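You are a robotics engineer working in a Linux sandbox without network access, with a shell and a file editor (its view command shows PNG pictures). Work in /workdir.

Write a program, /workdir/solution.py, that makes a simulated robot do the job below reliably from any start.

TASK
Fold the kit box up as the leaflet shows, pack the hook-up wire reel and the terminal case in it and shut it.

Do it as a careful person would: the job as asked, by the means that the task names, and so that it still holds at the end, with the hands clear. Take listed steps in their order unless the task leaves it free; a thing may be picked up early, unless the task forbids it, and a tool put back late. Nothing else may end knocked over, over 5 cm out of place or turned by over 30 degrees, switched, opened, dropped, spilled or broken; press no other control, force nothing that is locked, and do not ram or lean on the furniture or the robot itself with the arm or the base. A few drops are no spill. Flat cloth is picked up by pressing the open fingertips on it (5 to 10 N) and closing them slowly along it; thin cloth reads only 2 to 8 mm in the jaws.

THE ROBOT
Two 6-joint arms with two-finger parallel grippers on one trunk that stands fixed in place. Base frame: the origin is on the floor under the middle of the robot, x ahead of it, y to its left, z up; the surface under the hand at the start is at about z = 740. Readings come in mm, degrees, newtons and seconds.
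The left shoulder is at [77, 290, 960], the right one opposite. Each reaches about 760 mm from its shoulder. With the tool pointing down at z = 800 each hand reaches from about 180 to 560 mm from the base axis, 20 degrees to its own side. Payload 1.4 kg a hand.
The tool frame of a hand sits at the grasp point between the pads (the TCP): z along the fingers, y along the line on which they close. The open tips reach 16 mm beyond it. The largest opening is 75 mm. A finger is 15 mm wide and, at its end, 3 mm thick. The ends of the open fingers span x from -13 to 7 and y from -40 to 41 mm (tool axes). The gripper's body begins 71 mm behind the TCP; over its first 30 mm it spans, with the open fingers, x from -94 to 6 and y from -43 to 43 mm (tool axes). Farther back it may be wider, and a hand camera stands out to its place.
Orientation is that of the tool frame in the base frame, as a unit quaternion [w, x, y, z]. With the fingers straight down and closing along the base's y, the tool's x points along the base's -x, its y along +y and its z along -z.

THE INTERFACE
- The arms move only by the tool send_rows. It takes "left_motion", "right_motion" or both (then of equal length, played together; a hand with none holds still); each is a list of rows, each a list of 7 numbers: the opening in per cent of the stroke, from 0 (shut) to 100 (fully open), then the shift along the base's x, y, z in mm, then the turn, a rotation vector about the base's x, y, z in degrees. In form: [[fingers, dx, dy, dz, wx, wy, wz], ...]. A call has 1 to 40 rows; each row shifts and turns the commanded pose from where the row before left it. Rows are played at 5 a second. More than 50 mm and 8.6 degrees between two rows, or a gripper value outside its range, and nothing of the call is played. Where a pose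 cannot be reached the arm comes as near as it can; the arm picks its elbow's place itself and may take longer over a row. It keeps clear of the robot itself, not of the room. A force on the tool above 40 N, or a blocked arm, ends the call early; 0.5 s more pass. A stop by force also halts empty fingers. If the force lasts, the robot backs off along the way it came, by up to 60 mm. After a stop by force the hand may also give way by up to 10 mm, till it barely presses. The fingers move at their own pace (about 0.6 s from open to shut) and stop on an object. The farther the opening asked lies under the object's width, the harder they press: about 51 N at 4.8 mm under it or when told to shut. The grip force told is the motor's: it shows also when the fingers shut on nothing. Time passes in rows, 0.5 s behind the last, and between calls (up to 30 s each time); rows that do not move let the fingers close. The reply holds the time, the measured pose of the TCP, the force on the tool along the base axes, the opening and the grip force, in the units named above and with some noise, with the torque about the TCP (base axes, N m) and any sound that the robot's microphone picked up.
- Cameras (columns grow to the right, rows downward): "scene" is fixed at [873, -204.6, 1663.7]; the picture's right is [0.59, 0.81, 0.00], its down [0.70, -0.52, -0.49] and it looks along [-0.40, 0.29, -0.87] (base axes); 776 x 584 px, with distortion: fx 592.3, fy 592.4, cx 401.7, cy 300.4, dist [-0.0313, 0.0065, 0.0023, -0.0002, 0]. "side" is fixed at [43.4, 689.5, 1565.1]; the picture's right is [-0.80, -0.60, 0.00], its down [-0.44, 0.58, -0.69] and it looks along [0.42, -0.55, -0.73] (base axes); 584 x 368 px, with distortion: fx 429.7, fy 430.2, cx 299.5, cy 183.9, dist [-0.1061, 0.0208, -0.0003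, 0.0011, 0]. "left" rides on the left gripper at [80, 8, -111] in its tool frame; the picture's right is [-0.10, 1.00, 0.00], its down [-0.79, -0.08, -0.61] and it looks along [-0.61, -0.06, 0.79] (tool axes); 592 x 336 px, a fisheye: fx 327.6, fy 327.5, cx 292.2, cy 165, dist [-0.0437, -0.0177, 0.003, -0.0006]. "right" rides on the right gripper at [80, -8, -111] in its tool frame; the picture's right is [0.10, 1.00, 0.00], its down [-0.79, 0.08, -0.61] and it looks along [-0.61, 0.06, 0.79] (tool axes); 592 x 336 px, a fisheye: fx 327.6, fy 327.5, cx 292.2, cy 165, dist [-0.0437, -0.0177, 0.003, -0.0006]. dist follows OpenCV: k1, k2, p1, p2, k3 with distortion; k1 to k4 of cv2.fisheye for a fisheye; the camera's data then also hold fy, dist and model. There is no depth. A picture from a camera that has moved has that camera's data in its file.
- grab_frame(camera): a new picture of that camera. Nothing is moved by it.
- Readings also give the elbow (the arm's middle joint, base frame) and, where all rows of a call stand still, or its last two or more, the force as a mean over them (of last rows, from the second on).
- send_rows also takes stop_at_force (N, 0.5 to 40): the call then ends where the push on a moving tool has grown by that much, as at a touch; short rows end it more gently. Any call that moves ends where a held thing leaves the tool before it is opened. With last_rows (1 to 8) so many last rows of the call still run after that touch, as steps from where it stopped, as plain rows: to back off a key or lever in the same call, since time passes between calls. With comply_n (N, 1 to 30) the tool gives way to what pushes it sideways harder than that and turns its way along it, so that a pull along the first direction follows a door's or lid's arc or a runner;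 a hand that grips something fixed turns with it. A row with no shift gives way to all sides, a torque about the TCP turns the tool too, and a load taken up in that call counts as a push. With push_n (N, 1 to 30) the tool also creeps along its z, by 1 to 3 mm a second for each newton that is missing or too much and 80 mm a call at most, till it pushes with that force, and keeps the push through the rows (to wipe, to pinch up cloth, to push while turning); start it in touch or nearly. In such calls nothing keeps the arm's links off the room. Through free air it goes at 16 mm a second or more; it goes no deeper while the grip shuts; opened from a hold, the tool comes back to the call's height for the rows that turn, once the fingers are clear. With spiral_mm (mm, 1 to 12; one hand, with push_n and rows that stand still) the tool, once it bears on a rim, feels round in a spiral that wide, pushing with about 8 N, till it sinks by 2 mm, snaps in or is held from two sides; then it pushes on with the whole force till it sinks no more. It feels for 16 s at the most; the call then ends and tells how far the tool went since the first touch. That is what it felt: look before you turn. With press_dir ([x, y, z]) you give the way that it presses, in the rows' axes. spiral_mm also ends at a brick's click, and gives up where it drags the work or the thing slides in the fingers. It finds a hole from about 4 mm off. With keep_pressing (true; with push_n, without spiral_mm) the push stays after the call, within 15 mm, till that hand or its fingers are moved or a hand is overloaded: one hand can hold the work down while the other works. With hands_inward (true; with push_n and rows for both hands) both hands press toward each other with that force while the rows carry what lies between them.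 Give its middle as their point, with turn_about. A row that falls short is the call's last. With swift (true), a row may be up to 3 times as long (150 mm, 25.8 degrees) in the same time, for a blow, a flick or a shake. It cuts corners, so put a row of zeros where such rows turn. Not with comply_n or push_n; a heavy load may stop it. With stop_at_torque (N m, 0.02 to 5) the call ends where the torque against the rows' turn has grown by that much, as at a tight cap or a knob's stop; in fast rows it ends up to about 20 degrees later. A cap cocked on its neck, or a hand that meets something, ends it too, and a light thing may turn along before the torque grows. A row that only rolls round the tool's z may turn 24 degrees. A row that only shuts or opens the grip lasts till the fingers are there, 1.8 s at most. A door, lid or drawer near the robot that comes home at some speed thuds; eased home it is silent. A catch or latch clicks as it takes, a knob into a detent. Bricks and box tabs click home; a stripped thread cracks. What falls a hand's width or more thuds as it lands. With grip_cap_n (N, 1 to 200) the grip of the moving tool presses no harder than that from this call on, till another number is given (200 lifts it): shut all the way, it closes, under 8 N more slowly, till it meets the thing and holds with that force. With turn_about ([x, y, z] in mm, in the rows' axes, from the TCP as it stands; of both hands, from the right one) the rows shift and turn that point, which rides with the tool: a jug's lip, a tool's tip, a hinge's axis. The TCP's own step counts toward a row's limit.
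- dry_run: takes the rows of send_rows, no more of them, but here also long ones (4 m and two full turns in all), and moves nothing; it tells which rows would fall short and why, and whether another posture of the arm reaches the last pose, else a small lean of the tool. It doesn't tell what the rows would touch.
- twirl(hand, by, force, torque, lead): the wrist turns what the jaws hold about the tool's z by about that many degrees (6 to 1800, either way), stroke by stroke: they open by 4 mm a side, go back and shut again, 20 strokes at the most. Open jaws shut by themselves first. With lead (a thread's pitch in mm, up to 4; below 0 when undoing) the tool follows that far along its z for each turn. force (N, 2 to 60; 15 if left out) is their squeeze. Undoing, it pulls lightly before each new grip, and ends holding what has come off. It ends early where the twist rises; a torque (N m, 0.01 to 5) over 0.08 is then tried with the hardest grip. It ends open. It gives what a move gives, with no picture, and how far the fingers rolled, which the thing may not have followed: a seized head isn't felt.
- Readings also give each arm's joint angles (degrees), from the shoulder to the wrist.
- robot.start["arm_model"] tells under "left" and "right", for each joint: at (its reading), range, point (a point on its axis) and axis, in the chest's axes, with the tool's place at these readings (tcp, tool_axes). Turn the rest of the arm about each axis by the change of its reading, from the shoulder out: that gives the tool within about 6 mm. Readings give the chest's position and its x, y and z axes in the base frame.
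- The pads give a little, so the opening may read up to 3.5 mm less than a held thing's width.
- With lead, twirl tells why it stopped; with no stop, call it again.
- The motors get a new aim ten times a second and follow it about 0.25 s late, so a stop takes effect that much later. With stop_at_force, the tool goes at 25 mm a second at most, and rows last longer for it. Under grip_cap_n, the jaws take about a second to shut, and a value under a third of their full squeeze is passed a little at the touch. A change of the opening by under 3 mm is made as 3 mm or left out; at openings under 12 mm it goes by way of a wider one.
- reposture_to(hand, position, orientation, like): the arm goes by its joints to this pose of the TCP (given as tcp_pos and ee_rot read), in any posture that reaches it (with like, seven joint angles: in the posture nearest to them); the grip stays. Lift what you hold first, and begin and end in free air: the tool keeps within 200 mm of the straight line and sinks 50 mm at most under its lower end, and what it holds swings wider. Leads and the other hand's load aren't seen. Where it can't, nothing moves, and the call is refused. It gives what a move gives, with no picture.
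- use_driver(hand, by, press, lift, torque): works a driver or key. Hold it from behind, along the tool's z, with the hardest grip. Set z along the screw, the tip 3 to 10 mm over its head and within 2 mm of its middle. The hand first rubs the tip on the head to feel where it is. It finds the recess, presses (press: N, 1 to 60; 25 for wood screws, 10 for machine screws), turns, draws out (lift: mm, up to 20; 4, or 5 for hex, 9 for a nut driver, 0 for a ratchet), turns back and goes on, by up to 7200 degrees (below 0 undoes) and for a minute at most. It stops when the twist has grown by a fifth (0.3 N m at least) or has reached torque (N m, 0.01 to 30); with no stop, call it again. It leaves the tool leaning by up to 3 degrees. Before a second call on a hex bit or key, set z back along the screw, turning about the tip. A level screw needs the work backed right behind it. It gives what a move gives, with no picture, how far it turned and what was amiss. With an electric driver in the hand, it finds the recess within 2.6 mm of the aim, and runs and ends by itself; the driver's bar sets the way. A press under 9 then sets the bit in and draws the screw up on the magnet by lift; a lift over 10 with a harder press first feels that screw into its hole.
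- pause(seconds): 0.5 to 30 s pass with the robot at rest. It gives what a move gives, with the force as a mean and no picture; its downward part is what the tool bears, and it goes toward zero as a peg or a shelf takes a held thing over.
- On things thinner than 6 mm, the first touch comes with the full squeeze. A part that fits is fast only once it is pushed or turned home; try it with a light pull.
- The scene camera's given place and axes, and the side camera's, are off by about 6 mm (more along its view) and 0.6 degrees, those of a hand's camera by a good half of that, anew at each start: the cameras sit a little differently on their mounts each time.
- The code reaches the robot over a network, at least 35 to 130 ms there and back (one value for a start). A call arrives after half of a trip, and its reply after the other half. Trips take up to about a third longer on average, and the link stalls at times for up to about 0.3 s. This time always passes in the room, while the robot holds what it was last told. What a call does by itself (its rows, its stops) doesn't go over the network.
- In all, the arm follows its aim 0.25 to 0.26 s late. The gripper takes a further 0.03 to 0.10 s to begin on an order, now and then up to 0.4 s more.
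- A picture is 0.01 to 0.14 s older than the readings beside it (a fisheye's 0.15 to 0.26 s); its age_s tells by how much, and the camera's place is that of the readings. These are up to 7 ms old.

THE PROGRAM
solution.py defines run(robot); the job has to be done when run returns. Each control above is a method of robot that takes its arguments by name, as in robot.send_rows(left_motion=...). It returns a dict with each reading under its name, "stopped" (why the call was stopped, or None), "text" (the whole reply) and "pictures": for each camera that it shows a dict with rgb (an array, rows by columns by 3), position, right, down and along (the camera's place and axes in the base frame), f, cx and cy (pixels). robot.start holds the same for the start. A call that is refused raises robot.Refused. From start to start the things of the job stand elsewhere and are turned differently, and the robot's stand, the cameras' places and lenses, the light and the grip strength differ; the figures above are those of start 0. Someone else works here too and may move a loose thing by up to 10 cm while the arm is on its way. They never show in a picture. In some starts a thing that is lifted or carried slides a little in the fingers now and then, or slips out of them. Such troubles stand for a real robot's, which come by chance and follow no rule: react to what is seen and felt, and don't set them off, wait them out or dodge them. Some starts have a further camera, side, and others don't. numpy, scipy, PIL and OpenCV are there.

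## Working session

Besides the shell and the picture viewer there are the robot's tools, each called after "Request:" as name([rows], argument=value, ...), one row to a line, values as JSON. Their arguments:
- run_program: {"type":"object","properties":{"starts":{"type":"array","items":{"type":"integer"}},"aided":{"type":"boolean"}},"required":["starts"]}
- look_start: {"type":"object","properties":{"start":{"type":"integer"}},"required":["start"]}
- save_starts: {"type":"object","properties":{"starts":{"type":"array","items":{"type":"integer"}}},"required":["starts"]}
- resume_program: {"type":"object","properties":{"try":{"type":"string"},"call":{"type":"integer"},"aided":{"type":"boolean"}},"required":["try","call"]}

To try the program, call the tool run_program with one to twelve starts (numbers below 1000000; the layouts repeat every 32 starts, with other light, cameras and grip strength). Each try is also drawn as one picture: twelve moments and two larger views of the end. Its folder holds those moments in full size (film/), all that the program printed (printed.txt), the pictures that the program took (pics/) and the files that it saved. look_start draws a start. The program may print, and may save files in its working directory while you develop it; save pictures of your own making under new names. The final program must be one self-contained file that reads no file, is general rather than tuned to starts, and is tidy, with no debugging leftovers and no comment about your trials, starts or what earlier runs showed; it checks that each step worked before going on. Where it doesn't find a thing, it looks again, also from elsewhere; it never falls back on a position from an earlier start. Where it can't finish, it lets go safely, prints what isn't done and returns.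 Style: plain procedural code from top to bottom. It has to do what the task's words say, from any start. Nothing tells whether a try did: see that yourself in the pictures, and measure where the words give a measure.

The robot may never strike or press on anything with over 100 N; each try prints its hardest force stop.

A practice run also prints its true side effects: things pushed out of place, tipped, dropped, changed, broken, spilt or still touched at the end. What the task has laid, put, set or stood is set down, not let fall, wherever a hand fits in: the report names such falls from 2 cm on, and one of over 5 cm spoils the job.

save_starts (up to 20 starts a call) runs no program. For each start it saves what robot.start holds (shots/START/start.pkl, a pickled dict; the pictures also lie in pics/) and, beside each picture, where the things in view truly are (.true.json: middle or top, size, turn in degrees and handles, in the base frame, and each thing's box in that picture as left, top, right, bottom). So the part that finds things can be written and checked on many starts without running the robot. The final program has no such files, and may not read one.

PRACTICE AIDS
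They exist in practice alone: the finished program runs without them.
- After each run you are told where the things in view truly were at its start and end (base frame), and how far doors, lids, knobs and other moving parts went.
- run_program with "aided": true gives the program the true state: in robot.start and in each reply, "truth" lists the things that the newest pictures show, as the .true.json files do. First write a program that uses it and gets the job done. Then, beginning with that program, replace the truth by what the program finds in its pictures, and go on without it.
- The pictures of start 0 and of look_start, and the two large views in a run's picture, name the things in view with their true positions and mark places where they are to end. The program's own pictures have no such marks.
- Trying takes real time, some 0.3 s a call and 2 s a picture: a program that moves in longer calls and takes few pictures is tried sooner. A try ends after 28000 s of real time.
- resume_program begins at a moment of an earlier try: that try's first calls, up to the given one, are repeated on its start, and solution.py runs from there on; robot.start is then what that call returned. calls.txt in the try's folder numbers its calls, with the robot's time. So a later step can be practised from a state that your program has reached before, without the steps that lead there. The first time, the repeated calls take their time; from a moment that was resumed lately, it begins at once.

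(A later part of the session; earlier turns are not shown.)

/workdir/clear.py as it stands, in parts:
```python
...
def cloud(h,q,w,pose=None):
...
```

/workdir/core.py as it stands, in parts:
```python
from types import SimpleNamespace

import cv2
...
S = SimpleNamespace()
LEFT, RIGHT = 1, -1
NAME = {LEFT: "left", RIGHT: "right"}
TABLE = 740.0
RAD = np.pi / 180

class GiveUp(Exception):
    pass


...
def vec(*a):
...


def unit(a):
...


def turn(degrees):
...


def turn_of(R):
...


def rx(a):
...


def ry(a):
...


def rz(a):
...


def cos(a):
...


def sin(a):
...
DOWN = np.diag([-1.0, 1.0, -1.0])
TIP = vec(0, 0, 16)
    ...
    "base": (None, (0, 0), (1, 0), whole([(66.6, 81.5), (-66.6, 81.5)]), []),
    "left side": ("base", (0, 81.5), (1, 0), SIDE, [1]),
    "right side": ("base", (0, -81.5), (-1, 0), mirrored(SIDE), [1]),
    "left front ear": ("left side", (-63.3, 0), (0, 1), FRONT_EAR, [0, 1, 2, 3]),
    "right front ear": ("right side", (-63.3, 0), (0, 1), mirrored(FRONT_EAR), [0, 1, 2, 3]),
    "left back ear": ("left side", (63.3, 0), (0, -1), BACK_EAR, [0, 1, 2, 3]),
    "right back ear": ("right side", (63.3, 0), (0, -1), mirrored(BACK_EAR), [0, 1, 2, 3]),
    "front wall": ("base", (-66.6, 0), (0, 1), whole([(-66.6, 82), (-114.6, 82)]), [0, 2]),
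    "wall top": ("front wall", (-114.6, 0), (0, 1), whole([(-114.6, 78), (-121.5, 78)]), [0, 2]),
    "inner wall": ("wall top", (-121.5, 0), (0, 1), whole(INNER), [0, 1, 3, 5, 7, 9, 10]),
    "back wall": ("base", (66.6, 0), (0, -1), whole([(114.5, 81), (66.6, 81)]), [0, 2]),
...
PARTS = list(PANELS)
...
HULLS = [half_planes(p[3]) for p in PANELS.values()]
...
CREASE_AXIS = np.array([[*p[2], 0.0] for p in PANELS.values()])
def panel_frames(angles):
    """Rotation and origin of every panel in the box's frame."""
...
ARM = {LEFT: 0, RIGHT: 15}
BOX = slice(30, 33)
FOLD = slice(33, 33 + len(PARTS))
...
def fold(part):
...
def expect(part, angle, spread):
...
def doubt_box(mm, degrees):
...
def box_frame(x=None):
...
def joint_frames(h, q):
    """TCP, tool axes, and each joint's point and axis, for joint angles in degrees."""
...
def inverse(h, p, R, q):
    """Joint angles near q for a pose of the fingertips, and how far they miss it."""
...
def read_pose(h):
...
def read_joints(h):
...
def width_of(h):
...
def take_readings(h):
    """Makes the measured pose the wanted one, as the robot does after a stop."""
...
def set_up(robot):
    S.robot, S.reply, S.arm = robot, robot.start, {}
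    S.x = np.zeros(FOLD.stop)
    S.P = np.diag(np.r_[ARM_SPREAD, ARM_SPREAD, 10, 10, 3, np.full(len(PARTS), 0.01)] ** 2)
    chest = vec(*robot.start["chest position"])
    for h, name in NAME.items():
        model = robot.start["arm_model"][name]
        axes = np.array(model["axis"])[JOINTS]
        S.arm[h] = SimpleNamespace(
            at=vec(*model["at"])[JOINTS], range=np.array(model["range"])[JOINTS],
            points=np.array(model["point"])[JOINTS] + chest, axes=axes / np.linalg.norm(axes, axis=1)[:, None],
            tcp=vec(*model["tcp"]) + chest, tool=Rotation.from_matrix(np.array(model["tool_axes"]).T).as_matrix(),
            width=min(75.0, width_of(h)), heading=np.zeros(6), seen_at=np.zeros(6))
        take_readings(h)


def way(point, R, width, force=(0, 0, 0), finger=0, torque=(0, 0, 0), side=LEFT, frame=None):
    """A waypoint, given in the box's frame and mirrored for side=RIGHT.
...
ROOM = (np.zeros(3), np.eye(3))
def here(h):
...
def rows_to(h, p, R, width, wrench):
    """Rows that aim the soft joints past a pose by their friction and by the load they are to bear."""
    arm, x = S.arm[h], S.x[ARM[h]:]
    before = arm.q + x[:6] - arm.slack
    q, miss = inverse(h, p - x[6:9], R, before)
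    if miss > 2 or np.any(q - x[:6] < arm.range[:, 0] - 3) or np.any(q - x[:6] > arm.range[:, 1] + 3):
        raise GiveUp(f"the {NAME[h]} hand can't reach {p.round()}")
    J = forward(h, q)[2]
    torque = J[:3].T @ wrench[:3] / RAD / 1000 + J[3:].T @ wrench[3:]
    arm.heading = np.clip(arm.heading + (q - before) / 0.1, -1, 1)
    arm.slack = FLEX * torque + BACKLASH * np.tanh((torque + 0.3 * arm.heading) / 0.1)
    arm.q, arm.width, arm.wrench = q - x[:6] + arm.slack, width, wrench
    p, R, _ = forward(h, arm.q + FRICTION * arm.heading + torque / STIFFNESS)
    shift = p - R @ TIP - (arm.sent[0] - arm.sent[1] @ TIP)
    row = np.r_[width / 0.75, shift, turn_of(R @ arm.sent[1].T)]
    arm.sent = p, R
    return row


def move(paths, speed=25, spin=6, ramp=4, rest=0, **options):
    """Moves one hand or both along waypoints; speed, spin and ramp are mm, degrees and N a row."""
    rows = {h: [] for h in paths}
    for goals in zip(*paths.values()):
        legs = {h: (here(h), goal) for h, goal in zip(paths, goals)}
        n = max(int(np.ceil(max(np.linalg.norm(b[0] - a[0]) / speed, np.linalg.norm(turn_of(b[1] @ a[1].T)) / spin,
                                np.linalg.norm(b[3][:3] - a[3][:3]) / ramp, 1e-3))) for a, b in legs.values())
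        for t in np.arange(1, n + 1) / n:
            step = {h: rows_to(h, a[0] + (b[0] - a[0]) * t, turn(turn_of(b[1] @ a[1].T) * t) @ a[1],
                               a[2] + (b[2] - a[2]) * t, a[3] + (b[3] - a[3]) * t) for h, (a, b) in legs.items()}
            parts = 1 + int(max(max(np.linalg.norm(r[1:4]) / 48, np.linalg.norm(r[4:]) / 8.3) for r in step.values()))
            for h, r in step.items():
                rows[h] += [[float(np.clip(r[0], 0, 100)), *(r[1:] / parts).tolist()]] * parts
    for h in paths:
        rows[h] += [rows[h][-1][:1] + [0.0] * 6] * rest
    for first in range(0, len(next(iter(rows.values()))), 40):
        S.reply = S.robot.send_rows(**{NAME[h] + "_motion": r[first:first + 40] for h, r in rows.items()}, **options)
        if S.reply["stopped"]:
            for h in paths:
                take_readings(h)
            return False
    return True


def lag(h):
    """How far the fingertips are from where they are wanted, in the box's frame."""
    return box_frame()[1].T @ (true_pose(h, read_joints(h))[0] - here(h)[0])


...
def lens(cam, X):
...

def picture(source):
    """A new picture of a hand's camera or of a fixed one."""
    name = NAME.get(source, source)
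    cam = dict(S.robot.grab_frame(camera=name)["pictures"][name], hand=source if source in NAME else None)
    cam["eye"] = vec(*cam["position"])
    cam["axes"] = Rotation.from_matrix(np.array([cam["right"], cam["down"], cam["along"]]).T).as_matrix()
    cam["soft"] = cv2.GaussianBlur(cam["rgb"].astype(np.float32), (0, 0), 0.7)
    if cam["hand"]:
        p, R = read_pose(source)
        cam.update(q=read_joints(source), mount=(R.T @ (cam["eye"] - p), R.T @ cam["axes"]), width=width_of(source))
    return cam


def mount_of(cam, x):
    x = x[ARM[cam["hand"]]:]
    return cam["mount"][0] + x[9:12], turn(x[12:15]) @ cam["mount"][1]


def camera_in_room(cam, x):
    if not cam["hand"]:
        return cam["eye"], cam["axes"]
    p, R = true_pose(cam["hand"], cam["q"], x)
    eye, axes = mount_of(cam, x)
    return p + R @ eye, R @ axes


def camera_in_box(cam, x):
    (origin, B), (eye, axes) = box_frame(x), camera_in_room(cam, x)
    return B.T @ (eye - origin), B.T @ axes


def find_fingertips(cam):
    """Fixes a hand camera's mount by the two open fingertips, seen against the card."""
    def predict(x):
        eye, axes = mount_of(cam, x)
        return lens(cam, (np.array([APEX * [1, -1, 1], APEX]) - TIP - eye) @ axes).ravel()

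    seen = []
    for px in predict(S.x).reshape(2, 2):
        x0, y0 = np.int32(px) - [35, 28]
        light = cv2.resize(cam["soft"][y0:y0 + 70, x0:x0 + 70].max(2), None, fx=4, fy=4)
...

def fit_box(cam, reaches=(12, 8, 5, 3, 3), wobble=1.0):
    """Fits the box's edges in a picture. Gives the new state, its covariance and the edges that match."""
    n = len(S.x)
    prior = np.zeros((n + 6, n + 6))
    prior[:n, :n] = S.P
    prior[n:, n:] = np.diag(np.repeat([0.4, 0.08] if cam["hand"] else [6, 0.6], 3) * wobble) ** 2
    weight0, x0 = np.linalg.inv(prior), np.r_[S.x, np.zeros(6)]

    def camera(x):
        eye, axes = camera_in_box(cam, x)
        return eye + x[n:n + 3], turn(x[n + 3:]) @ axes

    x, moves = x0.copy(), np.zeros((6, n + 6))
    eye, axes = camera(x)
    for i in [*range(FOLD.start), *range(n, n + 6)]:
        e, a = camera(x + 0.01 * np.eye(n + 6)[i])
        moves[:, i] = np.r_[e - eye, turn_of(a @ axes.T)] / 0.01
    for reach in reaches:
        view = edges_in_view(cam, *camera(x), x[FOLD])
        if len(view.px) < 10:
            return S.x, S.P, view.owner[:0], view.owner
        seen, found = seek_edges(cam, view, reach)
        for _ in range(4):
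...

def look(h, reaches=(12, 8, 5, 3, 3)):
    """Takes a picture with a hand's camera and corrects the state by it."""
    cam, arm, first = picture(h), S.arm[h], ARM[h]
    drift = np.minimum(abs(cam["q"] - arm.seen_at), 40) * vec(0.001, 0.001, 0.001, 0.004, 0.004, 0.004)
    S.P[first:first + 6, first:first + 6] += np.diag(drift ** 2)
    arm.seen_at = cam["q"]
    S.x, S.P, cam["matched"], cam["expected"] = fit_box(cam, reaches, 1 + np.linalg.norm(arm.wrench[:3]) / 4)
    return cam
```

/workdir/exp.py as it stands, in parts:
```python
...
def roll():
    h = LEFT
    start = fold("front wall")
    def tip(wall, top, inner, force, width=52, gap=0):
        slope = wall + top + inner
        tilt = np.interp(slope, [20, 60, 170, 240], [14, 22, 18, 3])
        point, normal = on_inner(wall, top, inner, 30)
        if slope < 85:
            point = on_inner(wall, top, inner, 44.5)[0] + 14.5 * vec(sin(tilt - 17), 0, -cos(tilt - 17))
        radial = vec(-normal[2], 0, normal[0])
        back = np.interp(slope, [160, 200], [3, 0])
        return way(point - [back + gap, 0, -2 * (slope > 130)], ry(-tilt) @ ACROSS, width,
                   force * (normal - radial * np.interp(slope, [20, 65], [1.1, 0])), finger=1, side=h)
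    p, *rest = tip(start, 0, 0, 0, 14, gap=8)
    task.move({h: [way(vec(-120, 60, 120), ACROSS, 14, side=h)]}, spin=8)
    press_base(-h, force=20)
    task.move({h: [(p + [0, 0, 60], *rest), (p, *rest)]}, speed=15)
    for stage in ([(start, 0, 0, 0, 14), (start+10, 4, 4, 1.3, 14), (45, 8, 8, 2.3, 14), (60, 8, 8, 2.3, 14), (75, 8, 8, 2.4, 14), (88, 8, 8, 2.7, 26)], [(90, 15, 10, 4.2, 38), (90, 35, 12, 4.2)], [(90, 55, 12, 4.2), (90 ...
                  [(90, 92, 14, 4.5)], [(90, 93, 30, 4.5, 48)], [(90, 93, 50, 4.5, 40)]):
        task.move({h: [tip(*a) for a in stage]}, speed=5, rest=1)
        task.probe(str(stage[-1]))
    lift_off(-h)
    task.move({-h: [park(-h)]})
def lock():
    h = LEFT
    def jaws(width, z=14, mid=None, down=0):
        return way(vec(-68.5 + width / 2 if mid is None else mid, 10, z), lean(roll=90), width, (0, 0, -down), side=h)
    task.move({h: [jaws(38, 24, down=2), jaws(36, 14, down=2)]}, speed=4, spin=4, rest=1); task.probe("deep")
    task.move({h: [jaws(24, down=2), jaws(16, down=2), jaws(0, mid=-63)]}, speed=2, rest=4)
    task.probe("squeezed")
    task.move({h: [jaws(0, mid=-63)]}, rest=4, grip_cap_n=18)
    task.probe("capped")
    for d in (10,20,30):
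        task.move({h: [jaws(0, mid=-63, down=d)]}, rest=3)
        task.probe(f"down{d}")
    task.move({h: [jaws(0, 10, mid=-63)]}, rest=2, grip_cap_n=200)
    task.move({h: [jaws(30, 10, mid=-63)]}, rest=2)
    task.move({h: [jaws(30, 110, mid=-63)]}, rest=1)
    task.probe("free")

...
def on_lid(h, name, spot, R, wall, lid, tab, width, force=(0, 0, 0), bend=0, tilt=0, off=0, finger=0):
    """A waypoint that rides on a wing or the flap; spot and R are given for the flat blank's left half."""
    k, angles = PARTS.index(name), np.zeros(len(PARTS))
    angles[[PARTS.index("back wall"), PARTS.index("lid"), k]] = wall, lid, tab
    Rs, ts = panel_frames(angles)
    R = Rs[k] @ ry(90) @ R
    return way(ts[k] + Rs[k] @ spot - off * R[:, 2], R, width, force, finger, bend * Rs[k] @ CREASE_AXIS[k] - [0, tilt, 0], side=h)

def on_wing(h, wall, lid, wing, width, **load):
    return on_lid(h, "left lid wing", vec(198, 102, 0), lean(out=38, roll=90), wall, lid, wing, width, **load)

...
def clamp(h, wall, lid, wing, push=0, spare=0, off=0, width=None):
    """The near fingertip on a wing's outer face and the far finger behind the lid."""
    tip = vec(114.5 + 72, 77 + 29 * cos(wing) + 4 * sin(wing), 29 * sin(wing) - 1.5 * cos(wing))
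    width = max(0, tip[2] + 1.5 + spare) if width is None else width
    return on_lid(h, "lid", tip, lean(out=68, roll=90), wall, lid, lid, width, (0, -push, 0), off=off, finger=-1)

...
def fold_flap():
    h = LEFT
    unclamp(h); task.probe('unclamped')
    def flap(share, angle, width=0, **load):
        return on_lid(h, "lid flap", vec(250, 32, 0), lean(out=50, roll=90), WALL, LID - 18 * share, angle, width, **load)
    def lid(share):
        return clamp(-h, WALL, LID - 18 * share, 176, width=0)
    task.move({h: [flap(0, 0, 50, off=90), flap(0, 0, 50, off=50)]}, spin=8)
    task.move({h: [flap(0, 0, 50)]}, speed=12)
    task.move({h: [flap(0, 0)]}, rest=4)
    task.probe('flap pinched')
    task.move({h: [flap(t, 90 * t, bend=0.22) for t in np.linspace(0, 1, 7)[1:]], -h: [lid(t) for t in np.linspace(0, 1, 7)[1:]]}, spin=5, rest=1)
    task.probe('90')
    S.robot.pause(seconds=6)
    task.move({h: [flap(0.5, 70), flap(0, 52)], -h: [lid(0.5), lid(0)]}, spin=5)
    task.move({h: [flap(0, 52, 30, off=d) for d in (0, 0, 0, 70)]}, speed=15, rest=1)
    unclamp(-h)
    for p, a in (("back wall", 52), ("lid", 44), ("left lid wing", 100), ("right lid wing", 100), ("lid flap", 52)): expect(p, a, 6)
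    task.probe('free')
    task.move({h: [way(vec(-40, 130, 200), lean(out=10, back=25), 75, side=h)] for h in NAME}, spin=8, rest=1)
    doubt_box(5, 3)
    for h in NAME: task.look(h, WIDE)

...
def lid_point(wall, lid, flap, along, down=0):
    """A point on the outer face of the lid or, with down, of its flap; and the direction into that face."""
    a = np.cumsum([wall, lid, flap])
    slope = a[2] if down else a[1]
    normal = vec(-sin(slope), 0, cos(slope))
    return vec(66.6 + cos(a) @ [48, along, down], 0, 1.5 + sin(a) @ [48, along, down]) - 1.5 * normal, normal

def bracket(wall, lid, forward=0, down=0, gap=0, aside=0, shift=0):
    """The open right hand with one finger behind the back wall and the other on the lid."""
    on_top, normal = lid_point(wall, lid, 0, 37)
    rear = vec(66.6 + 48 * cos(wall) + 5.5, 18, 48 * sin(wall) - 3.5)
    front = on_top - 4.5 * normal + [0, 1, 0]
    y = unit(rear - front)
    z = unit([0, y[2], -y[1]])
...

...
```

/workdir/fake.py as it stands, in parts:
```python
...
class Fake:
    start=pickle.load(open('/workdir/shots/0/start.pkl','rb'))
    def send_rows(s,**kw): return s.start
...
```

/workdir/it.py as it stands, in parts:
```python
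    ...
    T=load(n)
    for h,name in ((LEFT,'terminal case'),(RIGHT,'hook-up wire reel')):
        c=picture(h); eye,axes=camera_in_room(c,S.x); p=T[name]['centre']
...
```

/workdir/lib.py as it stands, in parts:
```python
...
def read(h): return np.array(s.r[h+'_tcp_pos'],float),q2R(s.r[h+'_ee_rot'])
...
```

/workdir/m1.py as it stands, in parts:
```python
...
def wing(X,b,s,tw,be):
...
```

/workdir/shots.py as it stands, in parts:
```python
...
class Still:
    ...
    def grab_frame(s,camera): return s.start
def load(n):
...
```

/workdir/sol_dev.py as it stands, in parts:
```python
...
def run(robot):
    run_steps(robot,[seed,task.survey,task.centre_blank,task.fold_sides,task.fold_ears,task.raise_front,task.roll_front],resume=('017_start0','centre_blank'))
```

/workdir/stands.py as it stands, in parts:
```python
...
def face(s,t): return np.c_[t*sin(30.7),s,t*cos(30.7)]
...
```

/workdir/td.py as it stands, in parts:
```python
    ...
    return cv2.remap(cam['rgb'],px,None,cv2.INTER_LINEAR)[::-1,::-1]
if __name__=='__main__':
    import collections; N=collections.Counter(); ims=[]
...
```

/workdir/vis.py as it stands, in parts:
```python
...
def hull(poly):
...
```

```bash
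cd /workdir && cp core.py old/core7.py && cp task.py old/task7.py && cp exp.py old/exp7.py && python3 - <<'E'
s=open('core.py').read()
s=s.replace('from types import SimpleNamespace\n','import re\nfrom types import SimpleNamespace\n')
s=s.replace('''class GiveUp(Exception):
    pass
''','''class Setback(Exception):
    """A step has gone wrong; it may be tried again."""


class GiveUp(Exception):
    """The job can't be finished."""
''')
s=s.replace('raise GiveUp(f"the {NAME[h]} hand can\'t reach {p.round()}")','raise Setback(f"the {NAME[h]} hand can\'t reach {p.round()}")')
s=s.replace('''    S.robot, S.reply, S.arm = robot, robot.start, {}
''','''    S.robot, S.reply, S.arm, S.tint = robot, robot.start, {}, {}
''')
s=s.replace("heading=np.zeros(6), seen_at=np.zeros(6))","heading=np.zeros(6), seen_at=np.zeros(6), adrift=False)")
a=s.index('def move(paths'); b=s.index('def lag(h)')
s=s[:a]+'''def plan_rows(paths, speed, spin, ramp):
    """The rows of each hand, and for each row the number of the waypoint it heads for."""
    rows, legs_of = {h: [] for h in paths}, []
    for leg, goals in enumerate(zip(*paths.values())):
        legs = {h: (here(h), goal) for h, goal in zip(paths, goals)}
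        n = max(int(np.ceil(max(np.linalg.norm(b[0] - a[0]) / speed, np.linalg.norm(turn_of(b[1] @ a[1].T)) / spin,
                                np.linalg.norm(b[3][:3] - a[3][:3]) / ramp, 1e-3))) for a, b in legs.values())
        for t in np.arange(1, n + 1) / n:
            step = {h: rows_to(h, a[0] + (b[0] - a[0]) * t, turn(turn_of(b[1] @ a[1].T) * t) @ a[1],
                               a[2] + (b[2] - a[2]) * t, a[3] + (b[3] - a[3]) * t) for h, (a, b) in legs.items()}
            parts = 1 + int(max(max(np.linalg.norm(r[1:4]) / 48, np.linalg.norm(r[4:]) / 8.3) for r in step.values()))
            legs_of += [leg] * parts
            for h, r in step.items():
                rows[h] += [[float(np.clip(r[0], 0, 100)), *(r[1:] / parts).tolist()]] * parts
    return rows, legs_of


def move(paths, speed=25, spin=6, ramp=4, rest=0, carrying=False, **options):
    """Moves one hand or both along waypoints; speed, spin and ramp are mm, degrees and N a row."""
    before = {h: dict(vars(S.arm[h])) for h in paths}
    try:
        rows, legs_of = plan_rows(paths, speed, spin, ramp)
    except Setback:
        for h in paths:
            vars(S.arm[h]).update(before[h])
        raise
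    for h in paths:
        rows[h] += [rows[h][-1][:1] + [0.0] * 6] * rest
    for first in range(0, len(legs_of) + rest, 40):
        S.reply = S.robot.send_rows(**{NAME[h] + "_motion": r[first:first + 40] for h, r in rows.items()}, **options)
        trouble = S.reply["stopped"] or ("a pose is out of reach" if "out of reach" in S.reply["text"] else None)
        if trouble:
            for h in paths:
                take_readings(h)
                S.arm[h].adrift, S.arm[h].width = True, rows[h][first][0] * 0.75
            row = re.search(r"stopped in row (\\d+)", S.reply["text"])
            if carrying or "left the tool" not in trouble or not row:
                raise Setback(trouble)
            leg = legs_of[min(first + int(row[1]), len(legs_of)) - 1]
            return move({h: path[leg:] for h, path in paths.items()}, speed, spin, ramp, rest, **options)


def resync(h):
    """After a stop, in free air, makes the robot's commanded pose agree with ours again."""
    if S.arm[h].adrift:
        p, R = S.arm[h].sent
        S.reply = S.robot.reposture_to(hand=NAME[h], position=(p - R @ TIP).tolist(), like=S.reply[NAME[h] + "_joint angles"],
                                       orientation=np.roll(Rotation.from_matrix(R).as_quat(), 1).tolist())
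        S.arm[h].adrift = False


'''+s[b:]
a=s.index('def picture(source)'); b=s.index('def mount_of')
s=s[:a]+'''def picture(source):
    """A new picture of a hand's camera or of a fixed one, white-balanced on the blue table."""
    name = NAME.get(source, source)
    cam = dict(S.robot.grab_frame(camera=name)["pictures"][name], hand=source if source in NAME else None)
    cam["eye"] = vec(*cam["position"])
    cam["axes"] = Rotation.from_matrix(np.array([cam["right"], cam["down"], cam["along"]]).T).as_matrix()
    cam["soft"] = cv2.GaussianBlur(cam["rgb"].astype(np.float32), (0, 0), 0.7)
    if cam["hand"]:
        p, R = read_pose(source)
        cam.update(q=read_joints(source), mount=(R.T @ (cam["eye"] - p), R.T @ cam["axes"]), width=width_of(source))
    if name not in S.tint:
        colours = seen_at(cam, cam["soft"], grid((260, 700, 10), (-400, 400, 10), (TABLE, TABLE, 1))[None])[0]
        colours = colours[(colours.max(1) > 70) & (colours.max(1) < 250)]
        warm = colours[:, 0] / colours[:, 2]
        table = np.median(colours[warm <= np.percentile(warm, 35)], 0)
        S.tint[name] = np.float32(vec(0.8, 1, 1.11) * table[1] / table)
    cam["soft"] *= S.tint[name]
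    cam.update(colour_maps(cam["soft"]))
    return cam


def colour_maps(rgb):
    """Where a picture shows the table, the card, something white and something red."""
    red, green, blue = np.moveaxis(rgb, -1, 0)
    warm = (red - blue) / (red + blue + 10)
    table = (warm < -0.08) & (green > 1.12 * red) & (green > 40)
    level = np.median(green[table]) if table.any() else 130
    maps = dict(table=table, card=(warm > 0.13) & (warm < 0.5) & (green > blue) & (green > 0.66 * red) & (red > 45),
                white=(warm > -0.08) & (warm < 0.13) & (green > 0.75 * level), red=(red > 1.55 * green) & (red > 60))
    return {name: cv2.GaussianBlur(np.float32(m), (0, 0), 1) for name, m in maps.items()}


def grid(*ranges):
    return np.stack(np.meshgrid(*[np.arange(a, b + step / 2, step) for a, b, step in ranges]), -1).reshape(-1, len(ranges))


def seen_at(cam, image, points):
    """What an image holds at rows of points in the room; zero out of view."""
    eye, axes = camera_in_room(cam, S.x)
    rays = (points - eye) @ axes
    px = np.float32(lens(cam, rays))
    px[rays[..., 2] < 0.45 * np.linalg.norm(rays, axis=-1)] = -9
    return cv2.remap(image, px, None, cv2.INTER_LINEAR)


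def placed(points, poses):
    """Points of a thing on the table, for each of its poses (x, y, turn)."""
    c, s, (u, v, z) = cos(poses[:, 2:]), sin(poses[:, 2:]), points.T
    return np.dstack([poses[:, :1] + c * u - s * v, poses[:, 1:2] + s * u + c * v, TABLE + z + 0 * c])


def search(cam, marks, middle, span, step):
    """The pose in which a thing's marks (points, colour, weight) best suit a picture, and its score."""
    span, step = vec(*span), vec(*step)
    for _ in range(3):
        poses = middle + grid(*zip(-span, span, step))
        score = np.concatenate([sum(weight * seen_at(cam, cam[colour], placed(points, some)).mean(1) for points, colour, weight in marks)
                                for some in np.array_split(poses, len(poses) // 5000 + 1)])
        middle, span, step = poses[score.argmax()], step * (span > 0), step / 3
    return middle, score.max()


'''+s[b:]
s=s.replace('''def fit_box(cam, reaches=(12, 8, 5, 3, 3), wobble=1.0):
    """Fits the box's edges in a picture. Gives the new state, its covariance and the edges that match."""''','''def fit_box(cam, reaches, wobble, pose):
    """Fits the box's edges in a picture, starting from a pose. Gives the new state, its covariance and the edges that match."""''')
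s=s.replace('''    x, moves = x0.copy(), np.zeros((6, n + 6))
''','''    x, moves = x0.copy(), np.zeros((6, n + 6))
    x[BOX] = pose
''')
a=s.index('def look(h')
s=s[:a]+'''NEAR, WIDE = (12, 8, 5, 3, 3), (30, 20, 12, 8, 5, 3, 3)
FACES = np.array([[k, *p, 0] for k, hull in enumerate(HULLS) for p in grid((-160, 272, 18), (-117, 117, 18))
                  if (hull[:, :2] @ p - hull[:, 2]).max() < -2])


def box_marks():
    (Rs, ts), owner = panel_frames(S.x[FOLD]), FACES[:, 0].astype(int)
    points = np.einsum("nij,nj->ni", Rs[owner], FACES[:, 1:]) + ts[owner]
    return [(points, "card", 1), (points, "table", -1)]


def share_off_box(cam):
    """How much of the believed box lies over bare table in a picture."""
    points = placed(box_marks()[0][0], S.x[None, BOX])
    card, table = (seen_at(cam, cam[colour], points).sum() for colour in ("card", "table"))
    return table / (card + table + 1)


def look(h, reaches=NEAR, span=(110, 110, 30)):
    """Takes a picture with a hand's camera and corrects the state by it; seeks the box if it isn't where believed."""
    cam, arm, first = picture(h), S.arm[h], ARM[h]
    drift = np.minimum(abs(cam["q"] - arm.seen_at), 40) * vec(0.001, 0.001, 0.001, 0.004, 0.004, 0.004)
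    S.P[first:first + 6, first:first + 6] += np.diag(drift ** 2)
    arm.seen_at, pose = cam["q"], S.x[BOX]
    if share_off_box(cam) > 0.08:
        pose, score = search(cam, box_marks(), pose, span, (14, 14, 6))
        if score < 0.3:
            raise Setback("the box isn't to be seen")
        doubt_box(np.linalg.norm((pose - S.x[BOX])[:2]), abs(pose[2] - S.x[BOX][2]))
        reaches = WIDE
    S.x, S.P, cam["matched"], cam["expected"] = fit_box(cam, reaches, 1 + np.linalg.norm(arm.wrench[:3]) / 4, pose)
    return cam
'''
s=s.replace("seen_at=np.zeros(6)","looked_from=np.zeros(6)").replace("arm.seen_at","arm.looked_from")
open('core.py','w').write(s)
E
cat > task.py <<'E'
from core import *

REEL, CASE = "hook-up wire reel", "terminal case"


def part(side, name):
    return f"{NAME[side]} {name}"


def lean(out=0, back=0, roll=0):
    """Tool axes for the left hand: its top leans out to its own side and back toward the robot,
    and its body is rolled toward the other hand."""
    return rx(-out) @ ry(-back) @ rz(-roll) @ DOWN


def corner_drop(R, width=0):
    """How far the lowest corner of the fingertips lies under their middle."""
    return 5.5 * abs(R[2, 0]) + (width / 2 + 3) * abs(R[2, 1])


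def park(h):
    return way(vec(280, 300, 930), DOWN, 75, side=h, frame=ROOM)


def raised(h, mm):
    p, R, width, _ = here(h)
    return p + [0, 0, mm], R, width, np.zeros(6)


def lift_off(h):
    move({h: [raised(h, 0), raised(h, 90)]})
    resync(h)


def bench(x):
    return vec(x, *S.bench)


# ---------------------------------------------------------------- looking round

def find_blank():
    """Looks over the table with both hands, and gives the pictures."""
    cams = []
    S.x[BOX] = 420, 0, 0
    doubt_box(100, 30)
    for spot in ((280, 300, 930), (260, 130, 980)):
        move({h: [way(vec(*spot), DOWN, 75, side=h, frame=ROOM)] for h in NAME}, speed=35, rest=1)
        cams += [picture(h) for h in NAME]
    pose, score = max((search(cam, box_marks(), S.x[BOX], (180, 270, 60), (18, 18, 7.5)) for cam in cams), key=lambda found: found[1])
    if score < 0.4:
        raise Setback("the blank isn't to be seen")
    S.x[BOX] = pose
    for h in NAME:
        look(h, WIDE)
    S.overview = cams


def survey():
    """Sees the blank from several sides with each hand, to learn where the hands really are."""
    frame = vec(*np.clip(S.x[BOX][:2], (380, -50), (420, 0)), TABLE), np.eye(3)
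    for h in NAME:
        move({-h: [park(-h)], h: [way(vec(0, 0, 150), lean(back=10), 75, side=h, frame=frame)]}, speed=35, rest=1)
        find_fingertips(look(h, WIDE))
        for p, R in (((-30, 40, 90), lean(20, 0, 80)), ((20, -10, 70), lean(0, 25, -20)), ((-40, 0, 70), lean(25, 10, 30))):
            move({h: [way(vec(*p), R, 75, side=h, frame=frame)]}, speed=35, spin=8, rest=1)
            find_fingertips(look(h))
    move({h: [park(h)] for h in NAME}, speed=35)


def choose_bench():
    S.bench = 0, 0


# ---------------------------------------------------------------- the reel and the case

def ring(radius):
    around = np.arange(0, 360, 20)
    return np.c_[radius * cos(around), radius * sin(around), np.full(len(around), 18)]


def frame_of(u, v):
    points = grid((-u, u, u / 2), (-v, v, v / 3), (18, 18, 1))
    return points[(abs(points[:, 0]) > u - 1) | (abs(points[:, 1]) > v - 1)]


MARKS = {REEL: [(ring(22.5), "white", 1), (ring(29.5), "white", -1), (ring(22.5), "red", -2)],
         CASE: [(frame_of(13.5, 22.5), "white", 0.5), (frame_of(18, 27), "red", 0.5), (frame_of(18, 27), "white", -0.3)]}
THICKNESS = {REEL: 52, CASE: 40}


def seek_item(name, cams, middle, span):
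    """Where an item lies (x, y, turn), or None."""
    pose, score = max((search(cam, MARKS[name], vec(*middle[:2], 0), (*span, 90 * (name == CASE)), (4, 4, 12)) for cam in cams),
                      key=lambda found: found[1])
    return vec(*pose[:2], (pose[2] + 90) % 180 - 90) if score > 0.5 else None


def find_item(name, cams):
    S.item[name] = seek_item(name, cams, (390, 0), (160, 500))
    return S.item[name] is not None


def over_item(h, pose, width, height, down=0):
    """A waypoint with the jaws across an item's short side."""
    return way(vec(0, 0, 5.5 + height), lean(out=12, roll=90), width, (0, 0, -down), side=h, frame=(vec(*pose[:2], TABLE), rz(pose[2])))


def pick(h, name):
    """Looks at an item from close by, takes it and lifts it a little. Gives its pose."""
    pose = S.item[name]
    move({h: [over_item(h, pose * [1, 1, 0], 75, 120)]}, speed=35, spin=8, rest=1)
    for height, span in ((65, 130), (30, 40)):
        pose = seek_item(name, [picture(h)], pose, (span, span))
        if pose is None:
            raise Setback(f"the {name} isn't where it was")
        S.item[name] = pose
        move({h: [over_item(h, pose, 75, height)]}, spin=8, rest=1)
    move({h: [over_item(h, pose, 75, 0)]}, speed=8, rest=1)
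    move({h: [over_item(h, pose, THICKNESS[name] - 12, 0)]}, rest=4)
    move({h: [over_item(h, pose, THICKNESS[name] - 12, 15)]}, speed=10, carrying=True)
    check_held(h, name)
    return pose


def check_held(h, name):
    if abs(width_of(h) - THICKNESS[name] + 2) > 5:
        raise Setback(f"the {name} isn't in the hand")


def put(h, name, pose, floor, height):
    """Carries the held item at a height to a pose, and sets it down."""
    grip = THICKNESS[name] - 12
    move({h: [raised(h, height - 15), over_item(h, pose, grip, height)]}, spin=8, carrying=True)
    check_held(h, name)
    move({h: [over_item(h, pose, grip, floor + 10)]}, speed=12, carrying=True)
    move({h: [over_item(h, pose, grip, floor), over_item(h, pose, grip, floor, 2)]}, speed=4, rest=1, carrying=True)
    move({h: [over_item(h, pose, THICKNESS[name] + 16, floor, 1)]}, rest=2)
    move({h: [over_item(h, pose, THICKNESS[name] + 16, 40), over_item(h, pose, THICKNESS[name] + 16, 110)]}, speed=18, rest=1)
    S.item[name] = pose


def clear_items():
    """Moves the reel and the case out of the way of the blank and the hands."""
    S.item = {}
    for name in (REEL, CASE):
        if not find_item(name, S.overview):
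            raise Setback(f"the {name} isn't to be seen")
        x, y, _ = S.item[name]
        h = LEFT if y > S.x[BOX][1] else RIGHT
        if h * (y - S.bench[0]) < 225 or x > 400:
            pick(h, name)
            put(h, name, vec(300, h * max(h * S.bench[0] + 260, h * S.x[BOX][1] + 220), 0), 0, 30)
            move({h: [park(h)]}, speed=35, spin=8)


def pack(name):
    h = LEFT if S.item[name][1] > S.x[BOX][1] else RIGHT
    move({-h: [park(-h)]}, speed=35, spin=8)
    pick(h, name)
    origin, B = box_frame()
    put(h, name, vec(*(origin + B @ vec(-5, 32 * h, 0))[:2], S.x[BOX][2]), 3, 68)
    probe("packed")


def pack_reel():
    pack(REEL)


def pack_case():
    pack(CASE)


# ---------------------------------------------------------------- the tray

def centre_blank():
    """Slides the blank under two fingertips to where both hands reach all of it."""
    def finger(h, spot, height, force=(0, 0, 0)):
        away = spot - S.arm[h].points[0]
        R = rz(np.arctan2(away[1], away[0]) / RAD) @ lean(back=22)
        return way(spot + [0, 0, height + corner_drop(R)], R, 0, force, frame=ROOM)

    for _ in range(16):
        (origin, B), off = box_frame(), bench(428) - S.x[BOX]
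        if np.linalg.norm(off[:2]) < 7 and abs(off[2]) < 4:
            return
        grips = {h: vec(-35, 85 * h, 3) for h in NAME}
        spots = {h: origin + B @ g for h, g in grips.items()}
        off *= min(1, 35 / max(np.linalg.norm([*off[:2], 0] + (rz(off[2]) - np.eye(3)) @ B @ g) for g in grips.values()))
        shifts = {h: [*off[:2], 0] + (rz(off[2]) - np.eye(3)) @ B @ g for h, g in grips.items()}
        ends = {h: spots[h] + shifts[h] * (1.25 + 8 / (np.linalg.norm(shifts[h]) + 2)) for h in NAME}
        pull = {h: 3.5 * shifts[h] / (np.linalg.norm(shifts[h]) + 2) - [0, 0, 6] for h in NAME}
        move({h: [finger(h, spots[h], 60), finger(h, spots[h], 10)] for h in NAME})
        move({h: [finger(h, spots[h], 0), finger(h, spots[h], 0, pull[h]), finger(h, ends[h], 0, pull[h]),
                  finger(h, ends[h], 0)] for h in NAME}, speed=6)
        move({h: [finger(h, ends[h], 90)] for h in NAME}, rest=1)
        S.x[BOX] += off
        doubt_box(8, 3)
        look(LEFT, WIDE)
        look(RIGHT)
    raise Setback("the blank doesn't slide into reach")


def press_base(h, force):
    """Holds the base down with the shut fingertips."""
    R = lean(out=28, back=10)
    spot = vec(3, 16, 3 + corner_drop(R))
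    move({h: [way(spot + [0, 0, 80], R, 0, side=h), way(spot + [0, 0, 10], R, 0, side=h)]})
    move({h: [way(spot, R, 0, side=h), way(spot, R, 0, (0, 0, -force), side=h)]}, speed=5)


def set_after(angle):
    """The angle that a crease springs back to from a fold this far."""
    return 0.55 * (angle - 10)


def on_side(angle, r):
    """A point on the left side's outer face, and the directions along it and across it."""
    radial, normal = vec(0, cos(angle), sin(angle)), vec(0, -sin(angle), cos(angle))
    return vec(0, 81.5, 1.5) + r * radial - 1.5 * normal, radial, normal


def prise_side(h):
    """Lifts a flat side by the friction of one pad on its edge, till its crease takes a set."""
    R = lean(out=8)

    def pad(angle, push=0, lift=0, gap=0, height=0):
        point, radial, normal = on_side(angle, 48 + gap)
        return way(point + [0, 0, height], R, 40, lift * normal - push * radial, 1, side=h)

    move({h: [pad(0, gap=8, height=70), pad(0, gap=8, height=14)]}, rest=1)
    look(h)
    move({h: [pad(0, 0, -2.5, gap=8), pad(0, 1, -2.5), pad(0, 11.5, -2), pad(7, 11.5, 2), pad(14, 11.5, 4), pad(21, 11.5, 6),
              pad(27, 11.5, 6), pad(33, 10.4, 4.8)]}, speed=5)
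    probe("prised")
    move({h: [pad(15, 3.8), pad(12, gap=12)]}, speed=5)
    expect(part(h, "side"), 12, 6)
    move({h: [pad(12, gap=12, height=30)]}, rest=1)
    look(h, WIDE)


def bend_side(h, goal, hold=0):
    """Bends a side that stands clear of the table over to an angle, suiting the push to how far the finger trails."""
    R, start = lean(out=25), fold(part(h, "side"))
    depth = min(16, (on_side(start, 48)[0][2] - 1.5) / cos(25))

    def pad(angle, force, gap=0):
        point, radial, normal = on_side(angle, 48)
        point = point - depth * (vec(0, sin(25), cos(25)) if angle < 65 else radial)
        force *= np.interp(angle, [55, 70], [1 - depth / 48, 1])
        return way(point + [0, gap, 0], R, 35, force * (normal - radial * np.interp(angle, [10, 30, 60], [1.2, 0.6, 0])), 1, side=h)

    move({h: [pad(start, 0, gap=12)]}, speed=10)
    angle, force, yields = start, 162 / (48 - depth), max(0, start) / 0.55 + 10
    for end in [a for a in (100, 125) if a < goal] + [goal]:
        arc = np.linspace(angle, end, int((end - angle) / 10) + 2)[1:]
        move({h: [pad(a, force * min(1, (a - start) / (yields - start))) for a in arc]}, speed=7, rest=1)
        trail = -lag(h) @ box_frame()[1].T @ unit(here(h)[3][:3])
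        note(f"swing {end:.0f} force {force:.1f} trail {trail:.1f}", h)
        if abs(trail) > 15:
            raise Setback("the finger has lost the side")
        angle, force = end, max(0.3, force + 0.1 * trail)
    if hold:
        move({h: [pad(goal, hold)]}, ramp=2)
        S.robot.pause(seconds=7)
    probe("over")
    back = set_after(goal) * (1.16 if hold else 1)
    move({h: [pad(a, 180 / (48 - depth) * (a - back) / (goal - back)) for a in np.linspace(goal, back, 5)[1:]] + [pad(back - 8, 0, gap=12)]}, speed=12)
    expect(part(h, "side"), back, 5)


def view_side(h):
    move({h: [raised(h, 30), way(vec(0, 110, 90), lean(out=35, roll=80), 75, side=h)]}, spin=8, rest=1)
    doubt_box(2, 1)
    look(h, WIDE)


def fold_side(h):
    move({h: [way(vec(0, 130, 110), lean(out=8), 40, side=h)]})
    press_base(-h, 18)
    prise_side(h)
    bend_side(h, 70)
    look(h, WIDE)
    bend_side(h, 142, hold=11)
    view_side(h)
    lift_off(-h)


def fold_sides():
    for h in (LEFT, RIGHT):
        fold_side(h)


def bulge(R, normal, rise):
    """How far the shut fingers stand out from their tips' middle toward a wall that reaches up by rise."""
    corners = np.array([[x, y, 0] for x in (-5.5, 5.5) for y in (-3, 3)]) @ R.T
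    edges = np.array([[-0.76, 0, -1], [-0.76, 0, -1], [0, -0.28, -1], [0, 0.28, -1]]) @ R.T
    return (np.r_[corners, corners + edges * (rise - corners[:, 2:]) / edges[:, 2:]] @ normal).max()


def push_ear(h, end):
    """Swings the ear at the front (end=-1) or back (end=1) of a side inward.

    The finger begins low on the ear, where it doesn't tip the side over."""
    name = part(h, "front ear" if end < 0 else "back ear")
    start = fold(name)

    def tip(angle, force, gap=0, height=0):
        R = lean(out=np.interp(angle, [40, 130], [30, 10]), back=np.interp(angle, [20, 80], [12, 33] if end < 0 else [15, 0]))
        radial, normal = vec(end * cos(angle), -sin(angle), 0), vec(-end * sin(angle), -cos(angle), 0)
        z = np.interp(angle, [0, 30, 70, 100], [9, 15, 26, 29] if end < 0 else [9, 13, 19, 22])
        point = vec(63.3 * end, 82, z + height) + 45 * radial - (1.5 + bulge(R, normal, 45 - z) + gap) * normal
        return way(point, R, 0, force * (normal + radial * np.interp(angle, [90, 120], [0, 0.6])), side=h)

    move({h: [tip(start, 0, 15, 60), tip(start, 0, 15, 10), tip(start, 0, 10)]}, speed=15, spin=8)
    move({h: [tip(a, 2 if a < 30 else 1.2) for a in (10, 25, 40, 50, 65, 75, 90, 100, 110, 120, 130, 140) if a > start]}, speed=7, rest=1)
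    S.robot.pause(seconds=6)
    probe("held")
    move({h: [tip(a, 0) for a in (120, 98, 83)] + [tip(83, 0, 6, 50)]}, speed=12)
    expect(name, 84, 6)


def right_side(h):
    """Stands a side upright again that its ears have drawn outward."""
    R = lean(out=30)
    move({h: [way(vec(0, 115, 80), R, 0, side=h), way(vec(0, 115, 36), R, 0, side=h)]}, speed=15, spin=8)
    move({h: [way(vec(0, 85, 36), R, 0, (0, -2.5, 0), side=h)]}, speed=7, rest=1)
    move({h: [way(vec(0, 105, 40), R, 0, side=h)]}, speed=10)


def fold_ears():
    for h in (RIGHT, LEFT):
        move({h: [way(vec(0, 130, 110), lean(out=27), 0, side=h)]})
        press_base(-h, 14)
        for end in (-1, 1):
            push_ear(h, end)
        right_side(h)
        view_side(h)
        lift_off(-h)


def tip_tray():
    """Tips the tray forward by one side, so that the table starts the front wall's fold."""
    h, out = RIGHT, 90 - fold("right side")
    grip, crease = vec(-42, 81.5 + 14 * sin(out), 14), vec(-66.6, 81.5, 1.5)

    def tipped(angle, width=0, force=0, torque=0, height=0):
        Q = ry(-angle)
        lever, F = Q @ (grip - crease), vec(0, 0, -force)
        return way(crease + lever + [0, height * sin(out), height], Q @ ry(12) @ lean(out=out), width, F,
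                   torque=np.cross(-lever / 1000, F) - [0, torque, 0], side=h)

    move({-h: [park(-h)], h: [tipped(0, 26, height=110)]}, spin=8)
    move({h: [tipped(0, 26, height=50)]}, rest=1)
    look(h)
    move({h: [tipped(0, 26)]}, speed=10)
    move({h: [tipped(0)]}, rest=4)
    probe("pinched")
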